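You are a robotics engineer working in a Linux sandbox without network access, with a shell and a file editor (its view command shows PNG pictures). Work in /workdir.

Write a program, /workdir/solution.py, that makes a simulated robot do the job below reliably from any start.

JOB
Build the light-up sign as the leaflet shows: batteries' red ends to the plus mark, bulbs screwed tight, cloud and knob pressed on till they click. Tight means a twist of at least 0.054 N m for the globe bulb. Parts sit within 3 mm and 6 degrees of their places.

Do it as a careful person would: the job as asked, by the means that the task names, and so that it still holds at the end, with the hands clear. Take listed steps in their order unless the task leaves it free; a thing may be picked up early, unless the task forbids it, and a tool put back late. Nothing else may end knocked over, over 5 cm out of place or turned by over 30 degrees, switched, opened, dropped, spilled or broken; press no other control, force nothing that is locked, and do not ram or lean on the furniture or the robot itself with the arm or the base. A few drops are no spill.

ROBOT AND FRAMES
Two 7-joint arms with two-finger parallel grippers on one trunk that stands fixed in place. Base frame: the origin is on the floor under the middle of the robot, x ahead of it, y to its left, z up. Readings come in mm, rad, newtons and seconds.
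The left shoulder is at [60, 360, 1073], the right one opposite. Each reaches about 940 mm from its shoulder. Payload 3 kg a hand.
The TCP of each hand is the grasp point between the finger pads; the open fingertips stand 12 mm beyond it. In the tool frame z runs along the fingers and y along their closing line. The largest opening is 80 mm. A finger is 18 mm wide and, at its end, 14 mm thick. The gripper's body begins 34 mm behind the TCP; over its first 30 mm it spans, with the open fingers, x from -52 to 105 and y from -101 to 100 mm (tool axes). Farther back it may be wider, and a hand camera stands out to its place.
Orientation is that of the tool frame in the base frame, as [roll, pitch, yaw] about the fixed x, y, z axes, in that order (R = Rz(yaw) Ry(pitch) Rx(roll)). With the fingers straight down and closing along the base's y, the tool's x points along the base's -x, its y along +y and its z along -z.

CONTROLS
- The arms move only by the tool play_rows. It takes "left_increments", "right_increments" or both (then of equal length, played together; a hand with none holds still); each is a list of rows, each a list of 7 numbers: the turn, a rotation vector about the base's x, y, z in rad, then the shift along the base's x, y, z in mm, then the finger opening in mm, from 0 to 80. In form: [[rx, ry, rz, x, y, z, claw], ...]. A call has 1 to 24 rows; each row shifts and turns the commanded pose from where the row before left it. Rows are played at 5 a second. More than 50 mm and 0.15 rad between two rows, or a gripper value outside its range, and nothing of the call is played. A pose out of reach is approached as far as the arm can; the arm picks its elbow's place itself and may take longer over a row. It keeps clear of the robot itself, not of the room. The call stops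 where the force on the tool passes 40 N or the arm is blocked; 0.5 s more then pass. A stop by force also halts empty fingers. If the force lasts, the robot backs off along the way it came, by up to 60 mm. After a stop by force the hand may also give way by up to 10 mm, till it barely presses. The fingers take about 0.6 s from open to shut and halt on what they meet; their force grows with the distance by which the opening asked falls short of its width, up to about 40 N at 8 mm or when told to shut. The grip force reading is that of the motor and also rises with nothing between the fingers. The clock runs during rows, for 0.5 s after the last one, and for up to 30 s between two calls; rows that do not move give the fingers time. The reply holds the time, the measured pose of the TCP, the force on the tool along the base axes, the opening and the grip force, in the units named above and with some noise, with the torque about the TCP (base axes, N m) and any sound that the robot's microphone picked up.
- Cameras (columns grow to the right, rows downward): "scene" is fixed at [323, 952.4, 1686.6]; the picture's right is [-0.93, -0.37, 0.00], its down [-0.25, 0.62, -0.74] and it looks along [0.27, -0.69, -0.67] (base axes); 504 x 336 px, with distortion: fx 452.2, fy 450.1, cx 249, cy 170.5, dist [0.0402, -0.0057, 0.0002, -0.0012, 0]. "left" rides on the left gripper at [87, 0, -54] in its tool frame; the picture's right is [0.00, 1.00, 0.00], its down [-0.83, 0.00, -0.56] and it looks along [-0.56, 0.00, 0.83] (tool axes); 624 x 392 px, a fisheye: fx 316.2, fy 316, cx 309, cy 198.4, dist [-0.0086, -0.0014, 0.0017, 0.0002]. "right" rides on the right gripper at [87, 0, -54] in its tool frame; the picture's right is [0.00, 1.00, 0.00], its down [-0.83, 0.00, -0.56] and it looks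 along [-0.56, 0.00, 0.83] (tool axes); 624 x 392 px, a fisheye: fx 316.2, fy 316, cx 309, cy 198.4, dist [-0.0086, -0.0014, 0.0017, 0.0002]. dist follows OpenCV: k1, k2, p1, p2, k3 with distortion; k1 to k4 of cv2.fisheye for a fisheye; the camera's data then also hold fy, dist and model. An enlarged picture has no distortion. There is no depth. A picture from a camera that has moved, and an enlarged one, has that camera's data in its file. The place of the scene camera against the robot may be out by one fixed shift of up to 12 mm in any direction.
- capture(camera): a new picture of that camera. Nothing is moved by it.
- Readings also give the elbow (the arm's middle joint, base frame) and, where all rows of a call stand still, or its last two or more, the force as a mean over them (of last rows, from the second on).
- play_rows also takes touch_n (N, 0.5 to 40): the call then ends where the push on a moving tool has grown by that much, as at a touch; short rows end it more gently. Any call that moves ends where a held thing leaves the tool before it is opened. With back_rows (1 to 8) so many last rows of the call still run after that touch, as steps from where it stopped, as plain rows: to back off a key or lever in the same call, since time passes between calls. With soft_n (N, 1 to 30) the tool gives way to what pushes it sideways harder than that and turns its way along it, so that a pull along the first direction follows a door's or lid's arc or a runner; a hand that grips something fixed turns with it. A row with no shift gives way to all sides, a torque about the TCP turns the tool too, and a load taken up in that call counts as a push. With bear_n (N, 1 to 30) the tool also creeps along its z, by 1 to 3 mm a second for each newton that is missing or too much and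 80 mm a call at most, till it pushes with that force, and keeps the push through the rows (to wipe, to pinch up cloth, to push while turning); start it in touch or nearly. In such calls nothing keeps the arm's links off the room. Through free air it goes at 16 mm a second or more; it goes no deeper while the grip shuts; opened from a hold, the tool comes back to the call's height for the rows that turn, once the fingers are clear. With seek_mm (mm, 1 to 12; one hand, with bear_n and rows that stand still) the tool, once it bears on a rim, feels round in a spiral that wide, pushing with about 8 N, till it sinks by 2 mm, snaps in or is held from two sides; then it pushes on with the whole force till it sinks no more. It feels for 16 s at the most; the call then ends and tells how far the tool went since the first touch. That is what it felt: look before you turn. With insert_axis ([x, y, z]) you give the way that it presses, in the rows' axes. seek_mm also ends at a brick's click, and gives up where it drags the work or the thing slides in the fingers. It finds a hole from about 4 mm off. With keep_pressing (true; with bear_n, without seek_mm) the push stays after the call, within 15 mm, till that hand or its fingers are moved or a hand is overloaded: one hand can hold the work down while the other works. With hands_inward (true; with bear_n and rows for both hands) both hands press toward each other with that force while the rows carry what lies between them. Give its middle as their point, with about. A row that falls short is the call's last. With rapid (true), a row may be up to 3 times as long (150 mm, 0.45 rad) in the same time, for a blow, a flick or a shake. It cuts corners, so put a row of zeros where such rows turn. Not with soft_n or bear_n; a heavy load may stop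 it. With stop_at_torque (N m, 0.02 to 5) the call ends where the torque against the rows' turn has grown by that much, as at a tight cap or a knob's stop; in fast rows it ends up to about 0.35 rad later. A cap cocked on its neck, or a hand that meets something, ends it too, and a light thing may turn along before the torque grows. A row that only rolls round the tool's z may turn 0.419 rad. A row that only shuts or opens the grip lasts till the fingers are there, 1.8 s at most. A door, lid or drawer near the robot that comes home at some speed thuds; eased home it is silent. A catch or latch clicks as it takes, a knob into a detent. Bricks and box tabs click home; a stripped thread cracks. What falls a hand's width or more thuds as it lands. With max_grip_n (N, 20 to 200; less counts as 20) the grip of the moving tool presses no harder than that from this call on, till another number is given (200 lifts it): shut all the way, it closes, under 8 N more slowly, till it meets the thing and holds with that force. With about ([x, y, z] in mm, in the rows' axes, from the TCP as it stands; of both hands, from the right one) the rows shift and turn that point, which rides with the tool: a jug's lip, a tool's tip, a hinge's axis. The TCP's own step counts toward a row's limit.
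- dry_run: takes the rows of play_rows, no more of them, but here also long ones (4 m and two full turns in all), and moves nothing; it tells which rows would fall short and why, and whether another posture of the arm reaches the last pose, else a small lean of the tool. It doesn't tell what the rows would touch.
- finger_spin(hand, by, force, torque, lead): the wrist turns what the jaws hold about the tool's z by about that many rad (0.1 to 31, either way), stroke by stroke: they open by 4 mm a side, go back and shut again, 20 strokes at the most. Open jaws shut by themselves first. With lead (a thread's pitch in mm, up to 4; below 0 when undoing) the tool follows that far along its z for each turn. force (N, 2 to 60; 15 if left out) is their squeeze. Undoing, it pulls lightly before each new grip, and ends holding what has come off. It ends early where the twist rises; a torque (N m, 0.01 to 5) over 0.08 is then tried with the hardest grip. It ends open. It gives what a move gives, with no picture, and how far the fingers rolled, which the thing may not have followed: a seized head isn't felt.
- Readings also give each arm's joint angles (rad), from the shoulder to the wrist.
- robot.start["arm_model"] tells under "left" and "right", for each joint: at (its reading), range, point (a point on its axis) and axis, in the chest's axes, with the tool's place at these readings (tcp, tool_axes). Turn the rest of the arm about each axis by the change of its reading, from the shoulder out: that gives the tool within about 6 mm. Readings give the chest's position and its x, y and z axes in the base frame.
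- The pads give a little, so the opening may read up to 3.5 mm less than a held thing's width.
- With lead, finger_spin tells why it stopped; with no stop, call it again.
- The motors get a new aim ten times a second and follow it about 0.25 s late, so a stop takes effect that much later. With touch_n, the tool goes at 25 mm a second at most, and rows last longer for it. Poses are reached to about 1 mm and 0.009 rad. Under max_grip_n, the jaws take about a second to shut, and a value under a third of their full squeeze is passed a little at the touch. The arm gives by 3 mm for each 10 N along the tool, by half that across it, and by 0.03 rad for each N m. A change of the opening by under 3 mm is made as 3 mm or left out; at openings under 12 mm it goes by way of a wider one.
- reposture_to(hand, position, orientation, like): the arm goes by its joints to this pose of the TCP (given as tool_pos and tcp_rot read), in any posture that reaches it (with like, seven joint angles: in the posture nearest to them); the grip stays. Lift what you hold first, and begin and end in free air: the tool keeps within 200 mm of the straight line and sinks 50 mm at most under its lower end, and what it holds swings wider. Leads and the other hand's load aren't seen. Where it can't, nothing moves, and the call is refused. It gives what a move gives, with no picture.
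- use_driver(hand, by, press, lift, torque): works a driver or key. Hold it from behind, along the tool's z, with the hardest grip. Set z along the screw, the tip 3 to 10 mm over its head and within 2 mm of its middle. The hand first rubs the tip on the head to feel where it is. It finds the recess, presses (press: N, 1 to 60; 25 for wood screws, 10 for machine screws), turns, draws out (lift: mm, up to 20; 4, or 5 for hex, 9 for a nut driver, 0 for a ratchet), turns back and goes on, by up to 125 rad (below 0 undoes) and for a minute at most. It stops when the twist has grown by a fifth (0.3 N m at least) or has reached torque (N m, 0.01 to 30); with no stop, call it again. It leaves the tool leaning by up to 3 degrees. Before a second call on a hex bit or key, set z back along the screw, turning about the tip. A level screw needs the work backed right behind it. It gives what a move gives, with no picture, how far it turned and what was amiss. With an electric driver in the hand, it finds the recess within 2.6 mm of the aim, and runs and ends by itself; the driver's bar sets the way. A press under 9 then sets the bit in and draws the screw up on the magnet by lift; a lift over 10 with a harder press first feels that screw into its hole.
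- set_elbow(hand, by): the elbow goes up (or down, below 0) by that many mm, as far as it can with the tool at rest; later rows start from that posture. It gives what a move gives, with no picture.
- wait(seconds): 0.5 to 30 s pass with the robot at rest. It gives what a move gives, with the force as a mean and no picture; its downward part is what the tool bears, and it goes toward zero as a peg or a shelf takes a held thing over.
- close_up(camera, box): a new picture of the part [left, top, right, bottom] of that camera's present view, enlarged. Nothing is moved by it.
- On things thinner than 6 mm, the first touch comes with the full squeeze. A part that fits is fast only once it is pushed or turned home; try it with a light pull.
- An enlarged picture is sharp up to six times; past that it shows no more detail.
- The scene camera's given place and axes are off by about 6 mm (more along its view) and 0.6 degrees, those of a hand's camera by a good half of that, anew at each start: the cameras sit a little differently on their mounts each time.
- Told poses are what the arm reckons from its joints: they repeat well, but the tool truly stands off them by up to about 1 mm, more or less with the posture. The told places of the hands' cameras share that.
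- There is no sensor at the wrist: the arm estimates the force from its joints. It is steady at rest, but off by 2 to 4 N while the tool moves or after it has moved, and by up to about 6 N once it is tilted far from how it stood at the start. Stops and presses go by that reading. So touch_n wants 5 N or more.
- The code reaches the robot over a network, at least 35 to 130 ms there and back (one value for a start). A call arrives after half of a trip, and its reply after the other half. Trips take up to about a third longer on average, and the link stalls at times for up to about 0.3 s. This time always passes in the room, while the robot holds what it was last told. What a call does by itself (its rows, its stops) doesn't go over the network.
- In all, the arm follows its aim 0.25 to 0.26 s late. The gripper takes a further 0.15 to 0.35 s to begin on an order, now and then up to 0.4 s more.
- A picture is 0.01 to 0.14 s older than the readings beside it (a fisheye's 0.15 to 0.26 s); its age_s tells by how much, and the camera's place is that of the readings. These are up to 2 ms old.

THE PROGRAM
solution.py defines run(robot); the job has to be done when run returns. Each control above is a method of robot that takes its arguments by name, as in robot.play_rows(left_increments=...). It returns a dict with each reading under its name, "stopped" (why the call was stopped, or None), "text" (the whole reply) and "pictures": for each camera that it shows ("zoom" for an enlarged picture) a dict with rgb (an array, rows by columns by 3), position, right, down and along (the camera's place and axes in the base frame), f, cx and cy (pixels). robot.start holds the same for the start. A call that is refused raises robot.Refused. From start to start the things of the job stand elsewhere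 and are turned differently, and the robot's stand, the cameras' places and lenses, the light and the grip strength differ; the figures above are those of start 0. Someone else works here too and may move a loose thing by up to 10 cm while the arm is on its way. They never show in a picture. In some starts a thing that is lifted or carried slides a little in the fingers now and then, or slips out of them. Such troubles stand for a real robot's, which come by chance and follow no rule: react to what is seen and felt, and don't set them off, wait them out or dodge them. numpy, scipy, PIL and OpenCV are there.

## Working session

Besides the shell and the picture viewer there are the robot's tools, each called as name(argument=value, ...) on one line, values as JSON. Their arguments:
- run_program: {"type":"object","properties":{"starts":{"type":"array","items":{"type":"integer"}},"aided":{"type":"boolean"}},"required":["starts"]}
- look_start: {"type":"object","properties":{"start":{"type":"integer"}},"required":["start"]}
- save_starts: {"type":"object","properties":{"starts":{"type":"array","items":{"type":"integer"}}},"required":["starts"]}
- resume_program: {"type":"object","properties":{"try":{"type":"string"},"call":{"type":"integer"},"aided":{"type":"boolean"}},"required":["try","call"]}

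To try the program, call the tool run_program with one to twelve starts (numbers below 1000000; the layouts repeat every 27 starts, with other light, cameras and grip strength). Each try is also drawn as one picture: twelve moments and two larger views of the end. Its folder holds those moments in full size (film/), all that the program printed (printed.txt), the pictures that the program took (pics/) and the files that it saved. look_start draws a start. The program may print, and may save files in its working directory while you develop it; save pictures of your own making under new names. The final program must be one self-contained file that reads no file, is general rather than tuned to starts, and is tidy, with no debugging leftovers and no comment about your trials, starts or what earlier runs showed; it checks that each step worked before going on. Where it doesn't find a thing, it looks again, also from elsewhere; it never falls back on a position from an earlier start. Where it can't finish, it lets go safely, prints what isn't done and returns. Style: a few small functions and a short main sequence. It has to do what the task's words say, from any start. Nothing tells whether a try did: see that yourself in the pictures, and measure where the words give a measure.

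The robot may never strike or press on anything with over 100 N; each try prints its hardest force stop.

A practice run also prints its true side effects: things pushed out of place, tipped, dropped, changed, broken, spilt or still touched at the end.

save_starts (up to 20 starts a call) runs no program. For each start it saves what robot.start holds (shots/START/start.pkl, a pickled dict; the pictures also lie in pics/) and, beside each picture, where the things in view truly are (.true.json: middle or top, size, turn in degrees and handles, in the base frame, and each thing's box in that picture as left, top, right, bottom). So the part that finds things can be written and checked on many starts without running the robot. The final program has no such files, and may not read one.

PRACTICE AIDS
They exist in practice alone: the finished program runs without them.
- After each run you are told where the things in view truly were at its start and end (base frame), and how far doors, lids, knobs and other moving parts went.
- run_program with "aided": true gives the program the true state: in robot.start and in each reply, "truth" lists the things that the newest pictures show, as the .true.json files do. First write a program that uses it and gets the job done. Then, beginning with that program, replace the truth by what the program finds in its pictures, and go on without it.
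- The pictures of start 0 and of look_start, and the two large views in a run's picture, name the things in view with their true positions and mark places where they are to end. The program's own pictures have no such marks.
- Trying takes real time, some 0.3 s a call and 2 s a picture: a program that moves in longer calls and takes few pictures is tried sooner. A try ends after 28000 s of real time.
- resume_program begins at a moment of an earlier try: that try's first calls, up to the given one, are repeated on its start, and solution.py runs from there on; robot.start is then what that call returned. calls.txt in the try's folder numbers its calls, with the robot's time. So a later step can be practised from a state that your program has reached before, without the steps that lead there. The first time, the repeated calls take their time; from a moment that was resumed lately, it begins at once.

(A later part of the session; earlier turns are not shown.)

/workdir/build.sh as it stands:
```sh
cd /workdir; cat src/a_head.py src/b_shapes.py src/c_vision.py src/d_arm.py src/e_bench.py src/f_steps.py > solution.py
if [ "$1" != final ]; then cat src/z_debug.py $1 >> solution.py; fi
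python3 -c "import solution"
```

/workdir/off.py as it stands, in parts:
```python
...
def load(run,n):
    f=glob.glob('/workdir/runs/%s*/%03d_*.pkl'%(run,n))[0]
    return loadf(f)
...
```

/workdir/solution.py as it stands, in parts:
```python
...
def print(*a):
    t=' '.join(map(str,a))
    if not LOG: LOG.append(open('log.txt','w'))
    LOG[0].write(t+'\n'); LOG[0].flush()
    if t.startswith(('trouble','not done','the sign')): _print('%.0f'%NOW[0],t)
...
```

run_program(starts=[46,23,43,48,162,41])

```text
start 46: the program ran to its end; ended at 449 s after 273 calls; force stops 0; side effects: none; picture: runs/034_start46/film.png
truly, at the start (base frame, mm): sign board middle [801.0, 80.0, 757.0], turned -88.0 degrees; large star middle [806.0, 370.0, 751.0], turned -97.0 degrees; crescent moon middle [632.0, 334.0, 745.0], turned -105.0 degrees; globe bulb middle [703.0, -119.0, 767.0], turned -98.0 degrees; globe bulb middle [757.0, -127.0, 767.0], turned -98.0 degrees; globe bulb middle [812.0, -134.0, 767.0], turned -98.0 degrees; globe bulb middle [866.0, -142.0, 767.0], turned -98.0 degrees; globe bulb middle [921.0, -150.0, 767.0], turned -98.0 degrees; small battery middle [604.0, 50.0, 751.0], turned -85.0 degrees; small battery middle [645.0, 53.0, 751.0], turned -85.0 degrees; cloud cover middle [603.0, 202.0, 747.0], turned -92.0 degrees; dimmer knob middle [672.0, -56.0, 748.0], turned -86.0 degrees; bulb holder middle [812.0, -134.0, 749.0], turned -98.0 degrees; battery rest middle [625.0, 51.0, 744.0], turned -85.0 degrees
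truly, at the end (base frame, mm): sign board middle [796.0, 246.0, 757.0], turned -87.0 degrees; large star middle [794.0, 306.0, 765.0], turned -87.0 degrees; crescent moon middle [850.0, 187.0, 759.0], turned -87.0 degrees; globe bulb middle [703.0, -119.0, 767.0], turned -98.0 degrees; globe bulb middle [757.0, -127.0, 767.0], turned -98.0 degrees; globe bulb middle [812.0, -134.0, 767.0], turned -98.0 degrees; globe bulb middle [866.0, -142.0, 767.0], turned -98.0 degrees; globe bulb middle [921.0, -150.0, 767.0], turned -98.0 degrees; small battery middle [604.0, 50.0, 751.0], turned -85.0 degrees; small battery middle [645.0, 53.0, 751.0], turned -85.0 degrees; cloud cover middle [750.0, 156.0, 777.0], turned -87.0 degrees; dimmer knob middle [769.0, 20.0, 748.0], turned -98.0 degrees
284 trouble: INJECTED drop of knob at (159.0 19.5 120.8 | -0.1 -0.0 23.2)
308 trouble: INJECTED drop of knob at (139.7 43.1 121.1 | -0.1 -0.1 30.4)
310 trouble: the knob does not sit in its place
341 trouble: the knob lay askew
367 trouble: INJECTED drop of knob at (144.7 40.4 119.8 | -0.1 -0.0 29.7)
369 trouble: the knob does not sit in its place
399 trouble: the knob lay askew
428 trouble: the board is not back in its place
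433 trouble: the board is not back in its place
438 trouble: the board is not back in its place
442 trouble: the board is not back in its place
449 not done: battery, battery, bulb, bulb, bulb, bulb, bulb, knob, board back in its place

start 23: the program ran to its end; ended at 518 s after 335 calls; force stops 0; side effects: none; picture: runs/034_start23/film.png
truly, at the start (base frame, mm): sign board middle [830.0, 60.0, 757.0], turned -91.0 degrees; large star middle [830.0, 383.0, 751.0], turned -78.0 degrees; crescent moon middle [651.0, 362.0, 745.0], turned -117.0 degrees; globe bulb middle [600.0, -161.0, 767.0], turned -85.0 degrees; globe bulb middle [655.0, -156.0, 767.0], turned -85.0 degrees; globe bulb middle [709.0, -152.0, 767.0], turned -85.0 degrees; globe bulb middle [764.0, -148.0, 767.0], turned -85.0 degrees; globe bulb middle [819.0, -143.0, 767.0], turned -85.0 degrees; small battery middle [633.0, 116.0, 751.0], turned -116.0 degrees; small battery middle [671.0, 97.0, 751.0], turned -116.0 degrees; cloud cover middle [676.0, 215.0, 747.0], turned -67.0 degrees; dimmer knob middle [634.0, -87.0, 748.0], turned -92.0 degrees; bulb holder middle [709.0, -152.0, 749.0], turned -85.0 degrees; battery rest middle [652.0, 107.0, 744.0], turned -116.0 degrees
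truly, at the end (base frame, mm): sign board middle [825.0, 334.0, 757.0], turned -91.0 degrees; large star middle [826.0, 394.0, 765.0], turned -91.0 degrees; crescent moon middle [875.0, 273.0, 759.0], turned -91.0 degrees; globe bulb middle [600.0, -161.0, 767.0], turned -85.0 degrees; globe bulb middle [655.0, -156.0, 767.0], turned -85.0 degrees; globe bulb middle [709.0, -152.0, 767.0], turned -85.0 degrees; globe bulb middle [764.0, -148.0, 767.0], turned -85.0 degrees; globe bulb middle [819.0, -143.0, 767.0], turned -85.0 degrees; small battery middle [633.0, 116.0, 751.0], turned -116.0 degrees; small battery middle [671.0, 97.0, 751.0], turned -116.0 degrees; cloud cover middle [774.0, 247.0, 777.0], turned -90.0 degrees; dimmer knob middle [801.0, 153.0, 752.0], turned 107.0 degrees
67 trouble: the part slipped out of the fingers
219 trouble: the part slipped out of the fingers
221 trouble: the star does not sit in its place
260 trouble: the star lay askew
377 trouble: INJECTED drop of knob at (176.3 13.3 121.5 | -0.1 0.1 24.1)
400 trouble: INJECTED drop of knob at (132.3 40.4 118.6 | 0.0 -0.0 35.3)
401 trouble: the knob does not sit in its place
431 trouble: the knob lay askew
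454 trouble: the knob lay askew
475 trouble: the knob is not well in the fingers
506 trouble: the board is not back in its place
508 trouble: the board is not back in its place
511 trouble: the board is not back in its place
514 trouble: the board is not back in its place
518 not done: battery, battery, bulb, bulb, bulb, bulb, bulb, knob, board back in its place

start 43: the program ran to its end; ended at 420 s after 266 calls; force stops 0; side effects: none; picture: runs/034_start43/film.png
truly, at the start (base frame, mm): sign board middle [796.0, 56.0, 757.0], turned -92.0 degrees; large star middle [763.0, 353.0, 751.0], turned -99.0 degrees; crescent moon middle [614.0, 373.0, 745.0], turned -81.0 degrees; globe bulb middle [637.0, -162.0, 767.0], turned -84.0 degrees; globe bulb middle [691.0, -157.0, 767.0], turned -84.0 degrees; globe bulb middle [746.0, -151.0, 767.0], turned -84.0 degrees; globe bulb middle [801.0, -145.0, 767.0], turned -84.0 degrees; globe bulb middle [855.0, -139.0, 767.0], turned -84.0 degrees; small battery middle [599.0, 50.0, 751.0], turned -61.0 degrees; small battery middle [635.0, 70.0, 751.0], turned -61.0 degrees; cloud cover middle [635.0, 187.0, 747.0], turned -108.0 degrees; dimmer knob middle [580.0, -19.0, 748.0], turned -115.0 degrees; bulb holder middle [746.0, -151.0, 749.0], turned -84.0 degrees; battery rest middle [617.0, 60.0, 744.0], turned -61.0 degrees
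truly, at the end (base frame, mm): sign board middle [792.0, 216.0, 757.0], turned -93.0 degrees; large star middle [797.0, 276.0, 765.0], turned -93.0 degrees; crescent moon middle [841.0, 153.0, 759.0], turned -93.0 degrees; globe bulb middle [637.0, -162.0, 767.0], turned -84.0 degrees; globe bulb middle [691.0, -157.0, 767.0], turned -84.0 degrees; globe bulb middle [746.0, -151.0, 767.0], turned -84.0 degrees; globe bulb middle [801.0, -145.0, 767.0], turned -84.0 degrees; globe bulb middle [855.0, -139.0, 767.0], turned -84.0 degrees; small battery middle [599.0, 50.0, 751.0], turned -61.0 degrees; small battery middle [635.0, 70.0, 751.0], turned -61.0 degrees; cloud cover middle [739.0, 131.0, 777.0], turned -92.0 degrees; dimmer knob middle [714.0, 52.0, 748.0], turned -57.0 degrees
263 trouble: INJECTED drop of knob at (164.9 -36.0 117.6 | -0.2 -0.0 19.2)
289 trouble: INJECTED drop of knob at (127.6 28.3 119.3 | -0.0 -0.0 22.5)
290 trouble: the knob does not sit in its place
319 trouble: the knob lay askew
346 trouble: INJECTED drop of knob at (127.0 30.0 120.2 | 0.0 -0.0 22.8)
348 trouble: the knob does not sit in its place
377 trouble: the knob lay askew
408 trouble: the board is not back in its place
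410 trouble: the board is not back in its place
413 trouble: the board is not back in its place
416 trouble: the board is not back in its place
420 not done: battery, battery, bulb, bulb, bulb, bulb, bulb, knob, board back in its place

start 48: the program ran to its end; ended at 379 s after 245 calls; force stops 0; side effects: none; picture: runs/034_start48/film.png
truly, at the start (base frame, mm): sign board middle [795.0, 84.0, 757.0], turned -91.0 degrees; large star middle [845.0, 375.0, 751.0], turned -75.0 degrees; crescent moon middle [593.0, 365.0, 745.0], turned -131.0 degrees; globe bulb middle [675.0, -123.0, 767.0], turned -96.0 degrees; globe bulb middle [729.0, -129.0, 767.0], turned -96.0 degrees; globe bulb middle [784.0, -134.0, 767.0], turned -96.0 degrees; globe bulb middle [839.0, -140.0, 767.0], turned -96.0 degrees; globe bulb middle [894.0, -145.0, 767.0], turned -96.0 degrees; small battery middle [572.0, 56.0, 751.0], turned -66.0 degrees; small battery middle [610.0, 73.0, 751.0], turned -66.0 degrees; cloud cover middle [636.0, 233.0, 747.0], turned -103.0 degrees; dimmer knob middle [622.0, -45.0, 748.0], turned -78.0 degrees; battery rest middle [591.0, 65.0, 744.0], turned -66.0 degrees; bulb holder middle [784.0, -134.0, 749.0], turned -96.0 degrees
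truly, at the end (base frame, mm): sign board middle [791.0, 84.0, 757.0], turned -92.0 degrees; large star middle [794.0, 144.0, 765.0], turned -92.0 degrees; crescent moon middle [840.0, 22.0, 759.0], turned -92.0 degrees; globe bulb middle [675.0, -123.0, 767.0], turned -96.0 degrees; globe bulb middle [729.0, -129.0, 767.0], turned -96.0 degrees; globe bulb middle [784.0, -134.0, 767.0], turned -96.0 degrees; globe bulb middle [839.0, -140.0, 767.0], turned -96.0 degrees; globe bulb middle [894.0, -145.0, 767.0], turned -96.0 degrees; small battery middle [572.0, 56.0, 751.0], turned -66.0 degrees; small battery middle [610.0, 73.0, 751.0], turned -66.0 degrees; cloud cover middle [738.0, -2.0, 777.0], turned -92.0 degrees; dimmer knob middle [776.0, -18.0, 766.0], turned 123.0 degrees
165 trouble: the star is not well in the fingers
251 trouble: INJECTED drop of knob at (136.0 16.6 120.9 | -0.3 -0.2 24.2)
275 trouble: the knob lay too close to something
284 trouble: the knob is not where it was
319 trouble: the knob lay askew
342 trouble: the fingers do not get down by the knob
379 not done: battery, battery, bulb, bulb, bulb, bulb, bulb, knob

start 162: the program ran to its end; ended at 564 s after 358 calls; force stops 0; side effects: none; picture: runs/034_start162/film.png
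truly, at the start (base frame, mm): sign board middle [825.0, 69.0, 757.0], turned -84.0 degrees; large star middle [755.0, 353.0, 751.0], turned -87.0 degrees; crescent moon middle [603.0, 304.0, 745.0], turned -107.0 degrees; globe bulb middle [608.0, -132.0, 767.0], turned -96.0 degrees; globe bulb middle [663.0, -138.0, 767.0], turned -96.0 degrees; globe bulb middle [717.0, -143.0, 767.0], turned -96.0 degrees; globe bulb middle [772.0, -149.0, 767.0], turned -96.0 degrees; globe bulb middle [827.0, -154.0, 767.0], turned -96.0 degrees; small battery middle [601.0, 42.0, 751.0], turned -69.0 degrees; small battery middle [640.0, 57.0, 751.0], turned -69.0 degrees; cloud cover middle [616.0, 159.0, 747.0], turned -61.0 degrees; dimmer knob middle [630.0, -33.0, 748.0], turned -99.0 degrees; bulb holder middle [717.0, -143.0, 749.0], turned -96.0 degrees; battery rest middle [621.0, 49.0, 744.0], turned -69.0 degrees
truly, at the end (base frame, mm): sign board middle [824.0, 73.0, 757.0], turned -84.0 degrees; large star middle [819.0, 133.0, 765.0], turned -84.0 degrees; crescent moon middle [882.0, 19.0, 759.0], turned -84.0 degrees; globe bulb middle [608.0, -132.0, 767.0], turned -96.0 degrees; globe bulb middle [663.0, -138.0, 767.0], turned -96.0 degrees; globe bulb middle [717.0, -143.0, 767.0], turned -96.0 degrees; globe bulb middle [772.0, -149.0, 767.0], turned -96.0 degrees; globe bulb middle [827.0, -154.0, 767.0], turned -96.0 degrees; small battery middle [601.0, 42.0, 751.0], turned -68.0 degrees; small battery middle [639.0, 58.0, 751.0], turned -68.0 degrees; cloud cover middle [784.0, -19.0, 777.0], turned -84.0 degrees; dimmer knob middle [887.0, -34.0, 766.0], turned 13.0 degrees
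81 trouble: the cloud is not well in the fingers
300 trouble: INJECTED drop of knob at (139.6 18.8 121.0 | -0.2 -0.2 14.6)
330 trouble: the knob lay askew
356 trouble: INJECTED drop of knob at (118.7 46.2 124.6 | -0.0 -0.4 29.1)
358 trouble: the knob does not sit in its place
388 trouble: the knob lay askew
413 trouble: INJECTED drop of knob at (171.9 -17.4 116.5 | 0.2 -0.1 18.6)
437 trouble: INJECTED drop of knob at (136.0 26.0 117.8 | 0.1 0.2 20.1)
438 trouble: the knob does not sit in its place
468 trouble: the knob lay askew
564 not done: battery, battery, bulb, bulb, bulb, bulb, bulb

start 41: the program ran to its end; ended at 459 s after 283 calls; force stops 0; side effects: none; picture: runs/034_start41/film.png
truly, at the start (base frame, mm): sign board middle [785.0, 59.0, 757.0], turned -88.0 degrees; large star middle [787.0, 358.0, 751.0], turned -64.0 degrees; crescent moon middle [631.0, 281.0, 745.0], turned -115.0 degrees; globe bulb middle [572.0, -144.0, 767.0], turned -95.0 degrees; globe bulb middle [627.0, -148.0, 767.0], turned -95.0 degrees; globe bulb middle [681.0, -153.0, 767.0], turned -95.0 degrees; globe bulb middle [736.0, -157.0, 767.0], turned -95.0 degrees; globe bulb middle [791.0, -162.0, 767.0], turned -95.0 degrees; small battery middle [597.0, 53.0, 751.0], turned -109.0 degrees; small battery middle [637.0, 39.0, 751.0], turned -109.0 degrees; cloud cover middle [614.0, 186.0, 747.0], turned -89.0 degrees; dimmer knob middle [648.0, -38.0, 748.0], turned -112.0 degrees; bulb holder middle [681.0, -153.0, 749.0], turned -95.0 degrees; battery rest middle [617.0, 46.0, 744.0], turned -109.0 degrees
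truly, at the end (base frame, mm): sign board middle [785.0, 66.0, 757.0], turned -87.0 degrees; large star middle [782.0, 127.0, 765.0], turned -87.0 degrees; crescent moon middle [840.0, 9.0, 759.0], turned -87.0 degrees; globe bulb middle [572.0, -144.0, 767.0], turned -95.0 degrees; globe bulb middle [627.0, -148.0, 767.0], turned -95.0 degrees; globe bulb middle [681.0, -153.0, 767.0], turned -95.0 degrees; globe bulb middle [736.0, -157.0, 767.0], turned -95.0 degrees; globe bulb middle [791.0, -162.0, 767.0], turned -95.0 degrees; small battery middle [597.0, 53.0, 751.0], turned -109.0 degrees; small battery middle [637.0, 39.0, 751.0], turned -109.0 degrees; cloud cover middle [740.0, -24.0, 777.0], turned -87.0 degrees; dimmer knob middle [646.0, -42.0, 752.0], turned -142.0 degrees
265 trouble: INJECTED drop of knob at (118.9 45.5 123.6 | 0.2 -0.0 15.1)
266 trouble: the knob does not sit in its place
297 trouble: the knob lay askew
323 trouble: INJECTED drop of knob at (157.8 -1.4 118.0 | -0.0 0.4 20.3)
343 trouble: the knob lay askew
376 trouble: the knob lay askew
400 trouble: the knob lay askew
423 trouble: the knob lay askew
459 not done: battery, battery, bulb, bulb, bulb, bulb, bulb, knob
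```

```bash
cd /workdir; sh build.sh final; wc -l solution.py; diff solution_029.py solution.py; ls runs | sed 's/.*start//' | sort -n | uniq | tr '\n' ' '; ls shots 2>/dev/null | tr '\n' ' '; awk 'length>120' solution.py
```

```text
1105 solution.py
609,612c609,614
<     if part in (CELL, KNOB):
<         places += [place_of(bench.poses[BOARD] @ step.seat) for step in bench.placed]
<     if part is KNOB and MOON in bench.poses:
<         places.append(place_of(bench.poses[MOON]))
---
>     others = [bench.poses[BOARD] @ step.seat for step in bench.placed]
>     if part is CELL:
>         places += [place_of(other) for other in others]
>     if part is KNOB:
>         others += [pose for thing, pose in bench.poses.items() if thing is MOON]
>         places += [place_of(other @ shift(y=side)) for other in others for side in (-10, 10)]
753c755
<     if gap(start, goal) + twist(start, goal) < 4:
---
>     if cost(start) - cost(goal) < 3:
779c781
<     """Slides the board so that an upright hand gets to these seats, or as near as may be."""
---
>     """Slides the board, round a corner if need be, so that an upright hand gets to these seats or near them."""
782,784c784,787
<     if cost(bench.poses[BOARD]) > 0:
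<         turns = np.r_[0, np.array([-10, -5, 0, 5]) - yaw_of(bench.slid[BOARD])]
<         slide(bench, BOARD, cost, product(range(-90, 31, 6), range(-20, 221, 10), turns))
---
>     for _ in range(2):
>         if cost(bench.poses[BOARD]) > 0:
>             turns = np.r_[0, np.array([-10, -5, 0, 5]) - yaw_of(bench.slid[BOARD])]
>             slide(bench, BOARD, cost, product(range(-90, 31, 6), range(-20, 221, 10), turns))
942c945
<     """Lets go; what is still in the fingers goes back to where the hand took it."""
---
>     """Lets go; what is still in the fingers goes back to where the hand took it. Tells whether there was any."""
945c948,949
<     if arm.opening > step.width / 2 and gap(arm.pose, hand) > 3:
---
>     held = arm.opening > step.width / 2
>     if held and gap(arm.pose, hand) > 3:
948c952,953
<     arm.grip(step.width + 2 * SLACK)
---
>     arm.grip(arm.opening + 2 * SLACK)
>     return held
1033c1038
<     """Takes the part from the table to its seat."""
---
>     """Takes the part from the table to its seat. Lost over the seat, it may have dropped right into it."""
1036c1041
<     hand, arm.clicked = arm.pose, False
---
>     hand, arm.clicked, leeway = arm.pose, False, 2.2
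1039,1041c1044,1049
<     except Trouble:
<         put_back(bench, step, hand)
<         raise
---
>     except Trouble as trouble:
>         held = put_back(bench, step, hand)
>         if held or clearance([place_of(arm.pose)], bench.poses[BOARD] @ seat, part.half) > 25:
>             raise
>         print('trouble:', trouble)
>         leeway = 1.2
1043c1051
<     if offset_at_seat(bench, step, step.rest) > 2.2:
---
>     if offset_at_seat(bench, step, step.rest) > leeway:
1048a1057,1064
> def return_to(bench, step):
>     """Finds the seat of a placed part anew, and gets it within reach."""
>     survey(bench, BOARD)
>     bring_seats(bench, [step])
>     travel(bench, bench.arm, bench.over(upright(bench, step, 0), 10))
>     sight_board(bench, bench.arm.look(place_of(bench.poses[BOARD] @ step.seat), 150))
> 
> 
1050c1066,1068
<     if step not in bench.placed:
---
>     if step in bench.placed:
>         return_to(bench, step)
>     else:
1064c1082
<     bench.lay = {part: bench.poses[part] for part in (CELL, CLOUD, MOON, STAR)}
---
>     bench.lay = {part: bench.poses[part] for part in (CELL, CLOUD, MOON, STAR, KNOB)}
0 1 2 3 4 5 6 7 8 9 10 11 12 13 14 15 16 17 18 19 20 21 22 23 24 25 26 27 28 29 30 31 32 33 34 35 36 37 38 39 40 41 42 43 44 45 46 47 48 50 51 52 54 56 58 59 60 62 64 81 83 86 108 109 110 111 112 113 114 115 116 117 120 121 135 136 137 138 139 140 141 142 143 144 145 146 147 148 162 163 164 165 166 167 168 169 170 171 172 173 174 175 189 191 197 198 0 1 10 11 12 13 2 3 4 5 6 7 8 9 
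```

```bash
cd /workdir; cp solution.py solution_035.py; rm -rf src_035; cp -r src src_035
```

```text
(no output)
```

run_program(starts=[228,229,230,231,232,233,234,235,236,237,238,239])

```text
start 228: the program ran to its end; ended at 1054 s after 453 calls; force stops 0; side effects: none; picture: runs/035_start228/film.png
truly, at the start (base frame, mm): sign board middle [807.0, 79.0, 757.0], turned -94.0 degrees; large star middle [795.0, 383.0, 751.0], turned -61.0 degrees; crescent moon middle [652.0, 314.0, 745.0], turned -94.0 degrees; globe bulb middle [634.0, -110.0, 767.0], turned -91.0 degrees; globe bulb middle [689.0, -112.0, 767.0], turned -91.0 degrees; globe bulb middle [744.0, -113.0, 767.0], turned -91.0 degrees; globe bulb middle [799.0, -114.0, 767.0], turned -91.0 degrees; globe bulb middle [853.0, -115.0, 767.0], turned -91.0 degrees; small battery middle [574.0, 108.0, 751.0], turned -70.0 degrees; small battery middle [613.0, 122.0, 751.0], turned -70.0 degrees; cloud cover middle [634.0, 228.0, 747.0], turned -98.0 degrees; dimmer knob middle [581.0, 11.0, 748.0], turned -73.0 degrees; battery rest middle [594.0, 115.0, 744.0], turned -70.0 degrees; bulb holder middle [744.0, -113.0, 749.0], turned -91.0 degrees
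truly, at the end (base frame, mm): sign board middle [805.0, 78.0, 757.0], turned -92.0 degrees; large star middle [804.0, 146.0, 765.0], turned -20.0 degrees; crescent moon middle [854.0, 16.0, 759.0], turned -93.0 degrees; globe bulb middle [852.0, 136.0, 778.0], turned 121.0 degrees; globe bulb middle [819.0, 185.0, 778.0], turned 120.0 degrees; globe bulb middle [815.0, 90.0, 778.0], turned 151.0 degrees; globe bulb middle [763.0, 169.0, 778.0], turned 150.0 degrees; globe bulb middle [760.0, 111.0, 778.0], turned -150.0 degrees; cloud cover middle [752.0, -8.0, 777.0], turned -92.0 degrees; dimmer knob middle [852.0, -37.0, 766.0], turned -76.0 degrees
the sign is built

start 229: the program ran to its end; ended at 1086 s after 479 calls; force stops 0; side effects: none; picture: runs/035_start229/film.png
truly, at the start (base frame, mm): sign board middle [793.0, 72.0, 757.0], turned -90.0 degrees; large star middle [806.0, 379.0, 751.0], turned -82.0 degrees; crescent moon middle [612.0, 332.0, 745.0], turned -126.0 degrees; globe bulb middle [588.0, -113.0, 767.0], turned -94.0 degrees; globe bulb middle [643.0, -117.0, 767.0], turned -94.0 degrees; globe bulb middle [698.0, -121.0, 767.0], turned -94.0 degrees; globe bulb middle [752.0, -126.0, 767.0], turned -94.0 degrees; globe bulb middle [807.0, -130.0, 767.0], turned -94.0 degrees; small battery middle [596.0, 70.0, 751.0], turned -87.0 degrees; small battery middle [638.0, 72.0, 751.0], turned -87.0 degrees; cloud cover middle [600.0, 159.0, 747.0], turned -60.0 degrees; dimmer knob middle [641.0, -9.0, 748.0], turned -84.0 degrees; battery rest middle [617.0, 71.0, 744.0], turned -87.0 degrees; bulb holder middle [698.0, -121.0, 749.0], turned -94.0 degrees
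truly, at the end (base frame, mm): sign board middle [788.0, 77.0, 757.0], turned -85.0 degrees; large star middle [784.0, 138.0, 765.0], turned -85.0 degrees; crescent moon middle [845.0, 22.0, 759.0], turned -85.0 degrees; globe bulb middle [826.0, 141.0, 778.0], turned 128.0 degrees; globe bulb middle [788.0, 185.0, 778.0], turned 128.0 degrees; globe bulb middle [796.0, 91.0, 778.0], turned 156.0 degrees; globe bulb middle [734.0, 162.0, 778.0], turned 159.0 degrees; globe bulb middle [739.0, 104.0, 778.0], turned 128.0 degrees; cloud cover middle [746.0, -14.0, 777.0], turned -85.0 degrees; dimmer knob middle [849.0, -31.0, 766.0], turned -77.0 degrees
trouble: the part slipped out of the fingers
the sign is built

start 230: the program ran to its end; ended at 1175 s after 520 calls; force stops 0; side effects: none; picture: runs/035_start230/film.png
truly, at the start (base frame, mm): sign board middle [785.0, 59.0, 757.0], turned -88.0 degrees; large star middle [787.0, 358.0, 751.0], turned -64.0 degrees; crescent moon middle [631.0, 281.0, 745.0], turned -115.0 degrees; globe bulb middle [572.0, -144.0, 767.0], turned -95.0 degrees; globe bulb middle [627.0, -148.0, 767.0], turned -95.0 degrees; globe bulb middle [681.0, -153.0, 767.0], turned -95.0 degrees; globe bulb middle [736.0, -157.0, 767.0], turned -95.0 degrees; globe bulb middle [791.0, -162.0, 767.0], turned -95.0 degrees; small battery middle [597.0, 53.0, 751.0], turned -109.0 degrees; small battery middle [637.0, 39.0, 751.0], turned -109.0 degrees; cloud cover middle [614.0, 186.0, 747.0], turned -89.0 degrees; dimmer knob middle [648.0, -38.0, 748.0], turned -112.0 degrees; bulb holder middle [681.0, -153.0, 749.0], turned -95.0 degrees; battery rest middle [617.0, 46.0, 744.0], turned -109.0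 degrees; leaflet middle [1034.0, 206.0, 873.0], turned -96.0 degrees
truly, at the end (base frame, mm): sign board middle [782.0, 62.0, 757.0], turned -86.0 degrees; large star middle [779.0, 121.0, 765.0], turned -86.0 degrees; crescent moon middle [838.0, 6.0, 759.0], turned -86.0 degrees; globe bulb middle [821.0, 125.0, 778.0], turned 126.0 degrees; globe bulb middle [783.0, 170.0, 778.0], turned 128.0 degrees; globe bulb middle [790.0, 75.0, 778.0], turned 156.0 degrees; globe bulb middle [729.0, 148.0, 778.0], turned 156.0 degrees; globe bulb middle [733.0, 89.0, 778.0], turned 156.0 degrees; cloud cover middle [739.0, -29.0, 777.0], turned -86.0 degrees; dimmer knob middle [842.0, -47.0, 766.0], turned -79.0 degrees
the sign is built

start 231: the program ran to its end; ended at 1148 s after 507 calls; force stops 0; side effects: none; picture: runs/035_start231/film.png
truly, at the start (base frame, mm): sign board middle [814.0, 65.0, 757.0], turned -97.0 degrees; large star middle [786.0, 389.0, 751.0], turned -67.0 degrees; crescent moon middle [602.0, 354.0, 745.0], turned -120.0 degrees; globe bulb middle [609.0, -152.0, 767.0], turned -86.0 degrees; globe bulb middle [663.0, -149.0, 767.0], turned -86.0 degrees; globe bulb middle [718.0, -145.0, 767.0], turned -86.0 degrees; globe bulb middle [773.0, -141.0, 767.0], turned -86.0 degrees; globe bulb middle [828.0, -138.0, 767.0], turned -86.0 degrees; small battery middle [599.0, 68.0, 751.0], turned -72.0 degrees; small battery middle [639.0, 81.0, 751.0], turned -72.0 degrees; cloud cover middle [637.0, 169.0, 747.0], turned -81.0 degrees; dimmer knob middle [591.0, -57.0, 748.0], turned -101.0 degrees; bulb holder middle [718.0, -145.0, 749.0], turned -86.0 degrees; battery rest middle [619.0, 75.0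, 744.0], turned -72.0 degrees
truly, at the end (base frame, mm): sign board middle [808.0, 78.0, 757.0], turned -90.0 degrees; large star middle [809.0, 139.0, 765.0], turned -90.0 degrees; crescent moon middle [860.0, 18.0, 759.0], turned -90.0 degrees; globe bulb middle [852.0, 138.0, 778.0], turned 122.0 degrees; globe bulb middle [818.0, 186.0, 778.0], turned 123.0 degrees; globe bulb middle [817.0, 91.0, 778.0], turned 151.0 degrees; globe bulb middle [762.0, 168.0, 778.0], turned 151.0 degrees; globe bulb middle [762.0, 109.0, 778.0], turned 149.0 degrees; cloud cover middle [758.0, -9.0, 777.0], turned -90.0 degrees; dimmer knob middle [859.0, -35.0, 766.0], turned -68.0 degrees
the sign is built

start 232: the program ran to its end; ended at 1162 s after 503 calls; force stops 1, the hardest at 40 N; side effects: none; picture: runs/035_start232/film.png
truly, at the start (base frame, mm): sign board middle [796.0, 56.0, 757.0], turned -92.0 degrees; large star middle [763.0, 352.0, 751.0], turned -99.0 degrees; crescent moon middle [614.0, 373.0, 745.0], turned -81.0 degrees; globe bulb middle [636.0, -163.0, 767.0], turned -84.0 degrees; globe bulb middle [691.0, -157.0, 767.0], turned -84.0 degrees; globe bulb middle [746.0, -151.0, 767.0], turned -84.0 degrees; globe bulb middle [801.0, -145.0, 767.0], turned -84.0 degrees; globe bulb middle [855.0, -139.0, 767.0], turned -84.0 degrees; small battery middle [599.0, 50.0, 751.0], turned -61.0 degrees; small battery middle [635.0, 70.0, 751.0], turned -61.0 degrees; cloud cover middle [635.0, 187.0, 747.0], turned -108.0 degrees; dimmer knob middle [580.0, -19.0, 748.0], turned -115.0 degrees; battery rest middle [617.0, 60.0, 744.0], turned -61.0 degrees; bulb holder middle [746.0, -151.0, 749.0], turned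 -84.0 degrees
truly, at the end (base frame, mm): sign board middle [794.0, 60.0, 757.0], turned -90.0 degrees; large star middle [796.0, 121.0, 765.0], turned -90.0 degrees; crescent moon middle [847.0, 0.0, 759.0], turned -90.0 degrees; globe bulb middle [838.0, 120.0, 778.0], turned 108.0 degrees; globe bulb middle [804.0, 168.0, 778.0], turned 151.0 degrees; globe bulb middle [804.0, 73.0, 778.0], turned 153.0 degrees; globe bulb middle [748.0, 150.0, 778.0], turned 154.0 degrees; globe bulb middle [748.0, 91.0, 778.0], turned 150.0 degrees; cloud cover middle [745.0, -27.0, 777.0], turned -90.0 degrees; dimmer knob middle [847.0, -53.0, 766.0], turned -84.0 degrees
the sign is built

start 233: the program ran to its end; ended at 1127 s after 520 calls; force stops 0; side effects: none; picture: runs/035_start233/film.png
truly, at the start (base frame, mm): sign board middle [815.0, 81.0, 757.0], turned -93.0 degrees; large star middle [863.0, 376.0, 751.0], turned -83.0 degrees; crescent moon middle [592.0, 267.0, 745.0], turned -124.0 degrees; globe bulb middle [654.0, -146.0, 767.0], turned -84.0 degrees; globe bulb middle [709.0, -140.0, 767.0], turned -84.0 degrees; globe bulb middle [764.0, -134.0, 767.0], turned -84.0 degrees; globe bulb middle [818.0, -129.0, 767.0], turned -84.0 degrees; globe bulb middle [873.0, -123.0, 767.0], turned -84.0 degrees; small battery middle [603.0, 53.0, 751.0], turned -94.0 degrees; small battery middle [645.0, 50.0, 751.0], turned -94.0 degrees; cloud cover middle [722.0, 310.0, 747.0], turned -78.0 degrees; dimmer knob middle [633.0, -10.0, 748.0], turned -76.0 degrees; battery rest middle [624.0, 52.0, 744.0], turned -94.0 degrees; bulb holder middle [764.0, -134.0, 749.0], turned -84.0 degrees
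truly, at the end (base frame, mm): sign board middle [810.0, 93.0, 757.0], turned -86.0 degrees; large star middle [806.0, 154.0, 765.0], turned -85.0 degrees; crescent moon middle [867.0, 38.0, 759.0], turned -86.0 degrees; globe bulb middle [849.0, 157.0, 778.0], turned 128.0 degrees; globe bulb middle [811.0, 201.0, 778.0], turned 158.0 degrees; globe bulb middle [819.0, 106.0, 778.0], turned 156.0 degrees; globe bulb middle [757.0, 179.0, 778.0], turned 158.0 degrees; globe bulb middle [761.0, 120.0, 778.0], turned 157.0 degrees; cloud cover middle [768.0, 2.0, 777.0], turned -85.0 degrees; dimmer knob middle [871.0, -15.0, 766.0], turned -46.0 degrees
the sign is built

start 234: the program ran to its end; ended at 1163 s after 509 calls; force stops 0; side effects: none; picture: runs/035_start234/film.png
truly, at the start (base frame, mm): sign board middle [810.0, 59.0, 757.0], turned -87.0 degrees; large star middle [824.0, 328.0, 751.0], turned -72.0 degrees; crescent moon middle [668.0, 333.0, 745.0], turned -111.0 degrees; globe bulb middle [666.0, -161.0, 767.0], turned -90.0 degrees; globe bulb middle [721.0, -161.0, 767.0], turned -90.0 degrees; globe bulb middle [776.0, -161.0, 767.0], turned -90.0 degrees; globe bulb middle [831.0, -160.0, 767.0], turned -90.0 degrees; globe bulb middle [886.0, -160.0, 767.0], turned -90.0 degrees; small battery middle [579.0, 115.0, 751.0], turned -104.0 degrees; small battery middle [620.0, 105.0, 751.0], turned -104.0 degrees; cloud cover middle [644.0, 196.0, 747.0], turned -94.0 degrees; dimmer knob middle [681.0, 3.0, 748.0], turned -98.0 degrees; battery rest middle [600.0, 110.0, 744.0], turned -104.0 degrees; bulb holder middle [776.0, -161.0, 749.0], turned -90.0 degrees; leaflet middle [1043.0, 131.0, 873.0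], turned -94.0 degrees
truly, at the end (base frame, mm): sign board middle [807.0, 63.0, 757.0], turned -85.0 degrees; large star middle [803.0, 123.0, 765.0], turned -85.0 degrees; crescent moon middle [864.0, 8.0, 759.0], turned -85.0 degrees; globe bulb middle [846.0, 127.0, 778.0], turned 126.0 degrees; globe bulb middle [807.0, 171.0, 778.0], turned 125.0 degrees; globe bulb middle [815.0, 76.0, 778.0], turned 127.0 degrees; globe bulb middle [753.0, 148.0, 778.0], turned 125.0 degrees; globe bulb middle [758.0, 90.0, 778.0], turned 129.0 degrees; small battery middle [752.0, -30.0, 763.0], turned -85.0 degrees; cloud cover middle [765.0, -29.0, 777.0], turned -85.0 degrees; dimmer knob middle [868.0, -45.0, 766.0], turned -69.0 degrees
trouble: the star is not well in the fingers
trouble: the part slipped out of the fingers
the sign is built

start 235: the program ran to its end; ended at 1201 s after 511 calls; force stops 0; side effects: none; picture: runs/035_start235/film.png
truly, at the start (base frame, mm): sign board middle [801.0, 80.0, 757.0], turned -88.0 degrees; large star middle [806.0, 370.0, 751.0], turned -97.0 degrees; crescent moon middle [632.0, 334.0, 745.0], turned -105.0 degrees; globe bulb middle [703.0, -119.0, 767.0], turned -98.0 degrees; globe bulb middle [757.0, -127.0, 767.0], turned -98.0 degrees; globe bulb middle [812.0, -134.0, 767.0], turned -98.0 degrees; globe bulb middle [866.0, -142.0, 767.0], turned -98.0 degrees; globe bulb middle [921.0, -150.0, 767.0], turned -98.0 degrees; small battery middle [604.0, 50.0, 751.0], turned -85.0 degrees; small battery middle [645.0, 53.0, 751.0], turned -85.0 degrees; cloud cover middle [603.0, 202.0, 747.0], turned -92.0 degrees; dimmer knob middle [672.0, -56.0, 748.0], turned -86.0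 degrees; battery rest middle [625.0, 51.0, 744.0], turned -85.0 degrees; bulb holder middle [812.0, -134.0, 749.0], turned -98.0 degrees
truly, at the end (base frame, mm): sign board middle [797.0, 81.0, 757.0], turned -87.0 degrees; large star middle [796.0, 142.0, 765.0], turned -87.0 degrees; crescent moon middle [852.0, 24.0, 759.0], turned -87.0 degrees; globe bulb middle [838.0, 143.0, 778.0], turned -117.0 degrees; globe bulb middle [801.0, 189.0, 778.0], turned -115.0 degrees; globe bulb middle [806.0, 94.0, 778.0], turned -176.0 degrees; globe bulb middle [746.0, 168.0, 778.0], turned -177.0 degrees; globe bulb middle [749.0, 109.0, 778.0], turned -175.0 degrees; cloud cover middle [753.0, -9.0, 777.0], turned -87.0 degrees; dimmer knob middle [855.0, -29.0, 766.0], turned -81.0 degrees
the sign is built

start 236: the program ran to its end; ended at 1133 s after 506 calls; force stops 1, the hardest at 40 N; side effects: none; picture: runs/035_start236/film.png
truly, at the start (base frame, mm): sign board middle [794.0, 68.0, 757.0], turned -102.0 degrees; large star middle [780.0, 351.0, 751.0], turned -85.0 degrees; crescent moon middle [630.0, 333.0, 745.0], turned -88.0 degrees; globe bulb middle [665.0, -144.0, 767.0], turned -91.0 degrees; globe bulb middle [720.0, -145.0, 767.0], turned -91.0 degrees; globe bulb middle [775.0, -146.0, 767.0], turned -91.0 degrees; globe bulb middle [830.0, -147.0, 767.0], turned -91.0 degrees; globe bulb middle [885.0, -148.0, 767.0], turned -91.0 degrees; small battery middle [575.0, 126.0, 751.0], turned -110.0 degrees; small battery middle [615.0, 111.0, 751.0], turned -110.0 degrees; cloud cover middle [603.0, 235.0, 747.0], turned -101.0 degrees; dimmer knob middle [616.0, -36.0, 748.0], turned -62.0 degrees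; battery rest middle [595.0, 119.0, 744.0], turned -110.0 degrees; bulb holder middle [775.0, -146.0, 749.0], turned -91.0 degrees
truly, at the end (base frame, mm): sign board middle [793.0, 71.0, 757.0], turned -100.0 degrees; large star middle [805.0, 130.0, 765.0], turned -100.0 degrees; crescent moon middle [833.0, 2.0, 759.0], turned -100.0 degrees; globe bulb middle [847.0, 122.0, 778.0], turned 113.0 degrees; globe bulb middle [822.0, 175.0, 778.0], turned 141.0 degrees; globe bulb middle [804.0, 82.0, 778.0], turned 141.0 degrees; globe bulb middle [763.0, 167.0, 778.0], turned 142.0 degrees; globe bulb middle [753.0, 110.0, 778.0], turned 145.0 degrees; cloud cover middle [729.0, -6.0, 777.0], turned -100.0 degrees; dimmer knob middle [824.0, -49.0, 766.0], turned -40.0 degrees
trouble: the fingers do not get down by the cloud
trouble: the part slipped out of the fingers
the sign is built

start 237: the program ran to its end; ended at 1108 s after 466 calls; force stops 0; side effects: none; picture: runs/035_start237/film.png
truly, at the start (base frame, mm): sign board middle [795.0, 84.0, 757.0], turned -91.0 degrees; large star middle [845.0, 375.0, 751.0], turned -75.0 degrees; crescent moon middle [593.0, 365.0, 745.0], turned -131.0 degrees; globe bulb middle [675.0, -123.0, 767.0], turned -96.0 degrees; globe bulb middle [729.0, -129.0, 767.0], turned -96.0 degrees; globe bulb middle [784.0, -134.0, 767.0], turned -96.0 degrees; globe bulb middle [839.0, -140.0, 767.0], turned -96.0 degrees; globe bulb middle [894.0, -145.0, 767.0], turned -96.0 degrees; small battery middle [572.0, 56.0, 751.0], turned -66.0 degrees; small battery middle [610.0, 73.0, 751.0], turned -66.0 degrees; cloud cover middle [636.0, 233.0, 747.0], turned -103.0 degrees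; dimmer knob middle [622.0, -45.0, 748.0], turned -78.0 degrees; battery rest middle [591.0, 65.0, 744.0], turned -66.0 degrees; bulb holder middle [784.0, -134.0, 749.0], turned -96.0 degrees
truly, at the end (base frame, mm): sign board middle [796.0, 87.0, 757.0], turned -90.0 degrees; large star middle [797.0, 147.0, 765.0], turned -90.0 degrees; crescent moon middle [847.0, 27.0, 759.0], turned -90.0 degrees; globe bulb middle [840.0, 147.0, 778.0], turned 123.0 degrees; globe bulb middle [805.0, 194.0, 778.0], turned 150.0 degrees; globe bulb middle [805.0, 99.0, 778.0], turned 152.0 degrees; globe bulb middle [750.0, 176.0, 778.0], turned 153.0 degrees; globe bulb middle [749.0, 117.0, 778.0], turned 124.0 degrees; cloud cover middle [746.0, -1.0, 777.0], turned -90.0 degrees; dimmer knob middle [848.0, -26.0, 766.0], turned -77.0 degrees
trouble: the star is not well in the fingers
the sign is built

start 238: the program ran to its end; ended at 1107 s after 490 calls; force stops 0; side effects: none; picture: runs/035_start238/film.png
truly, at the start (base frame, mm): sign board middle [768.0, 85.0, 757.0], turned -91.0 degrees; large star middle [768.0, 380.0, 751.0], turned -69.0 degrees; crescent moon middle [596.0, 332.0, 745.0], turned -107.0 degrees; globe bulb middle [647.0, -130.0, 767.0], turned -87.0 degrees; globe bulb middle [702.0, -127.0, 767.0], turned -87.0 degrees; globe bulb middle [757.0, -123.0, 767.0], turned -87.0 degrees; globe bulb middle [812.0, -120.0, 767.0], turned -87.0 degrees; globe bulb middle [867.0, -117.0, 767.0], turned -87.0 degrees; small battery middle [577.0, 81.0, 751.0], turned -73.0 degrees; small battery middle [617.0, 94.0, 751.0], turned -73.0 degrees; cloud cover middle [628.0, 224.0, 747.0], turned -90.0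 degrees; dimmer knob middle [635.0, 7.0, 748.0], turned -77.0 degrees; battery rest middle [597.0, 88.0, 744.0], turned -73.0 degrees; bulb holder middle [757.0, -123.0, 749.0], turned -87.0 degrees
truly, at the end (base frame, mm): sign board middle [762.0, 90.0, 757.0], turned -88.0 degrees; large star middle [761.0, 150.0, 765.0], turned -88.0 degrees; crescent moon middle [816.0, 32.0, 759.0], turned -88.0 degrees; globe bulb middle [804.0, 151.0, 778.0], turned 126.0 degrees; globe bulb middle [769.0, 198.0, 778.0], turned 153.0 degrees; globe bulb middle [771.0, 103.0, 778.0], turned 124.0 degrees; globe bulb middle [713.0, 178.0, 778.0], turned 125.0 degrees; globe bulb middle [715.0, 119.0, 778.0], turned 124.0 degrees; cloud cover middle [715.0, 1.0, 777.0], turned -88.0 degrees; dimmer knob middle [818.0, -21.0, 766.0], turned -76.0 degrees
the sign is built

start 239: the program ran to its end; ended at 1409 s after 619 calls; force stops 2, the hardest at 40 N; side effects: none; picture: runs/035_start239/film.png
truly, at the start (base frame, mm): sign board middle [830.0, 60.0, 757.0], turned -91.0 degrees; large star middle [830.0, 384.0, 751.0], turned -78.0 degrees; crescent moon middle [651.0, 362.0, 745.0], turned -117.0 degrees; globe bulb middle [600.0, -161.0, 767.0], turned -85.0 degrees; globe bulb middle [655.0, -156.0, 767.0], turned -85.0 degrees; globe bulb middle [710.0, -152.0, 767.0], turned -85.0 degrees; globe bulb middle [764.0, -147.0, 767.0], turned -85.0 degrees; globe bulb middle [819.0, -143.0, 767.0], turned -85.0 degrees; small battery middle [633.0, 116.0, 751.0], turned -116.0 degrees; small battery middle [671.0, 98.0, 751.0], turned -116.0 degrees; cloud cover middle [676.0, 215.0, 747.0], turned -67.0 degrees; dimmer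 knob middle [634.0, -87.0, 748.0], turned -92.0 degrees; battery rest middle [652.0, 107.0, 744.0], turned -116.0 degrees; bulb holder middle [710.0, -152.0, 749.0], turned -85.0 degrees
truly, at the end (base frame, mm): sign board middle [826.0, 68.0, 757.0], turned -89.0 degrees; large star middle [827.0, 128.0, 765.0], turned -89.0 degrees; crescent moon middle [879.0, 9.0, 759.0], turned -89.0 degrees; globe bulb middle [869.0, 128.0, 778.0], turned 168.0 degrees; globe bulb middle [834.0, 175.0, 778.0], turned 177.0 degrees; globe bulb middle [835.0, 80.0, 778.0], turned -177.0 degrees; globe bulb middle [778.0, 157.0, 778.0], turned -176.0 degrees; globe bulb middle [779.0, 98.0, 778.0], turned -177.0 degrees; cloud cover middle [777.0, -21.0, 777.0], turned -90.0 degrees; dimmer knob middle [879.0, -45.0, 766.0], turned -61.0 degrees
trouble: the part slipped out of the fingers
trouble: the moon does not sit in its place
trouble: the part slipped out of the fingers
trouble: the part slipped out of the fingers
trouble: the moon lay askew
trouble: the moon does not sit in its place
trouble: the moon lay askew
the sign is built
```

```bash
cd /workdir; cmp solution.py solution_035.py && echo "solution.py = tested build"; cat > /tmp/chk.py <<'EOF'
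import numpy as np
# start: board(x,y,yaw) star moon 5 bulbs cloud knob
R={
228:[(805,78,-92),(804,146,-20),(854,16,-93),(852,136),(819,185),(815,90),(763,169),(760,111),(752,-8,-92),(852,-37)],
229:[(788,77,-85),(784,138,-85),(845,22,-85),(826,141),(788,185),(796,91),(734,162),(739,104),(746,-14,-85),(849,-31)],
230:[(782,62,-86),(779,121,-86),(838,6,-86),(821,125),(783,170),(790,75),(729,148),(733,89),(739,-29,-86),(842,-47)],
231:[(808,78,-90),(809,139,-90),(860,18,-90),(852,138),(818,186),(817,91),(762,168),(762,109),(758,-9,-90),(859,-35)],
232:[(794,60,-90),(796,121,-90),(847,0,-90),(838,120),(804,168),(804,73),(748,150),(748,91),(745,-27,-90),(847,-53)],
233:[(810,93,-86),(806,154,-85),(867,38,-86),(849,157),(811,201),(819,106),(757,179),(761,120),(768,2,-85),(871,-15)],
234:[(807,63,-85),(803,123,-85),(864,8,-85),(846,127),(807,171),(815,76),(753,148),(758,90),(765,-29,-85),(868,-45)],
235:[(797,81,-87),(796,142,-87),(852,24,-87),(838,143),(801,189),(806,94),(746,168),(749,109),(753,-9,-87),(855,-29)],
236:[(793,71,-100),(805,130,-100),(833,2,-100),(847,122),(822,175),(804,82),(763,167),(753,110),(729,-6,-100),(824,-49)],
237:[(796,87,-90),(797,147,-90),(847,27,-90),(840,147),(805,194),(805,99),(750,176),(749,117),(746,-1,-90),(848,-26)],
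238:[(762,90,-88),(761,150,-88),(816,32,-88),(804,151),(769,198),(771,103),(713,178),(715,119),(715,1,-88),(818,-21)],
239:[(826,68,-89),(827,128,-89),(879,9,-89),(869,128),(834,175),(835,80),(778,157),(779,98),(777,-21,-90),(879,-45)]}
L={}
for s,r in R.items():
    a=np.radians(r[0][2]); M=np.array([[np.cos(a),np.sin(a)],[-np.sin(a),np.cos(a)]])
    L[s]=np.array([M@(np.array(p[:2])-r[0][:2]) for p in r[1:]])
med=np.median(list(L.values()),axis=0); print(med.round(1).tolist())
for s in R: print(s,np.linalg.norm(L[s]-med,axis=1).round(1),[p[2]-R[s][0][2] for p in R[s][1:] if len(p)>2])
EOF
python /tmp/chk.py; python - <<'EOF'
import json,glob
f=sorted(glob.glob('/workdir/shots/12/pics/*left*.true.json'))[0]
t=json.load(open(f)); t=t if isinstance(t,list) else t.get('things',t)
for x in (t if isinstance(t,list) else t.items()):
    if 'star' in str(x): print(x)
EOF
```

```text
solution.py = tested build
[[-60.6, 1.2], [59.9, 52.0], [-60.0, 44.0], [-107.6, 9.8], [-12.5, 9.2], [-89.5, -46.3], [-30.9, -46.5], [87.7, -49.8], [112.9, 51.7]]
228 [8.6 0.9 1.  0.5 0.4 1.1 0.6 0.2 0.8] [72, -1, 0]
229 [0.6 0.1 0.7 0.3 0.8 0.1 0.3 0.7 0.3] [0, 0, 0]
230 [1.5 0.1 0.7 1.2 0.3 0.6 0.8 0.6 0.6] [0, 0, 0]
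231 [0.5 0.1 0.  0.5 0.6 0.6 0.5 0.7 0.7] [0, 0, 0]
232 [0.9 1.  0.  0.5 1.  0.6 0.5 1.1 1.3] [0, 0, 0]
233 [1.1 1.5 1.3 1.2 0.7 0.6 0.8 1.6 1.9] [1, 0, 1]
234 [0.5 0.1 0.5 0.3 0.2 0.1 0.3 0.3 0.3] [0, 0, 0]
235 [1.1 0.1 0.3 0.1 0.5 0.1 0.4 1.2 0.5] [0, 0, 0]
236 [0.6 1.3 0.5 0.8 0.4 0.2 0.6 0.7 0.3] [0, 0, 0]
237 [0.6 1.  0.  1.  0.5 0.6 1.1 0.4 0.3] [0, 0, 0]
238 [0.6 0.  0.5 1.  0.3 0.4 0.6 0.5 0.4] [0, 0, 0]
239 [1.1 0.  0.8 0.8 0.6 0.4 0.1 0.9 1.2] [0, 0, -1]
{'name': 'large star', 'centre': [795.0, 383.0, 751.0], 'size': [148.0, 141.0, 22.0], 'yaw': -61.0, 'tilt': 0, 'foot_top_z': [740.0, 762.0], 'box': [373, 208, 457, 276]}
```

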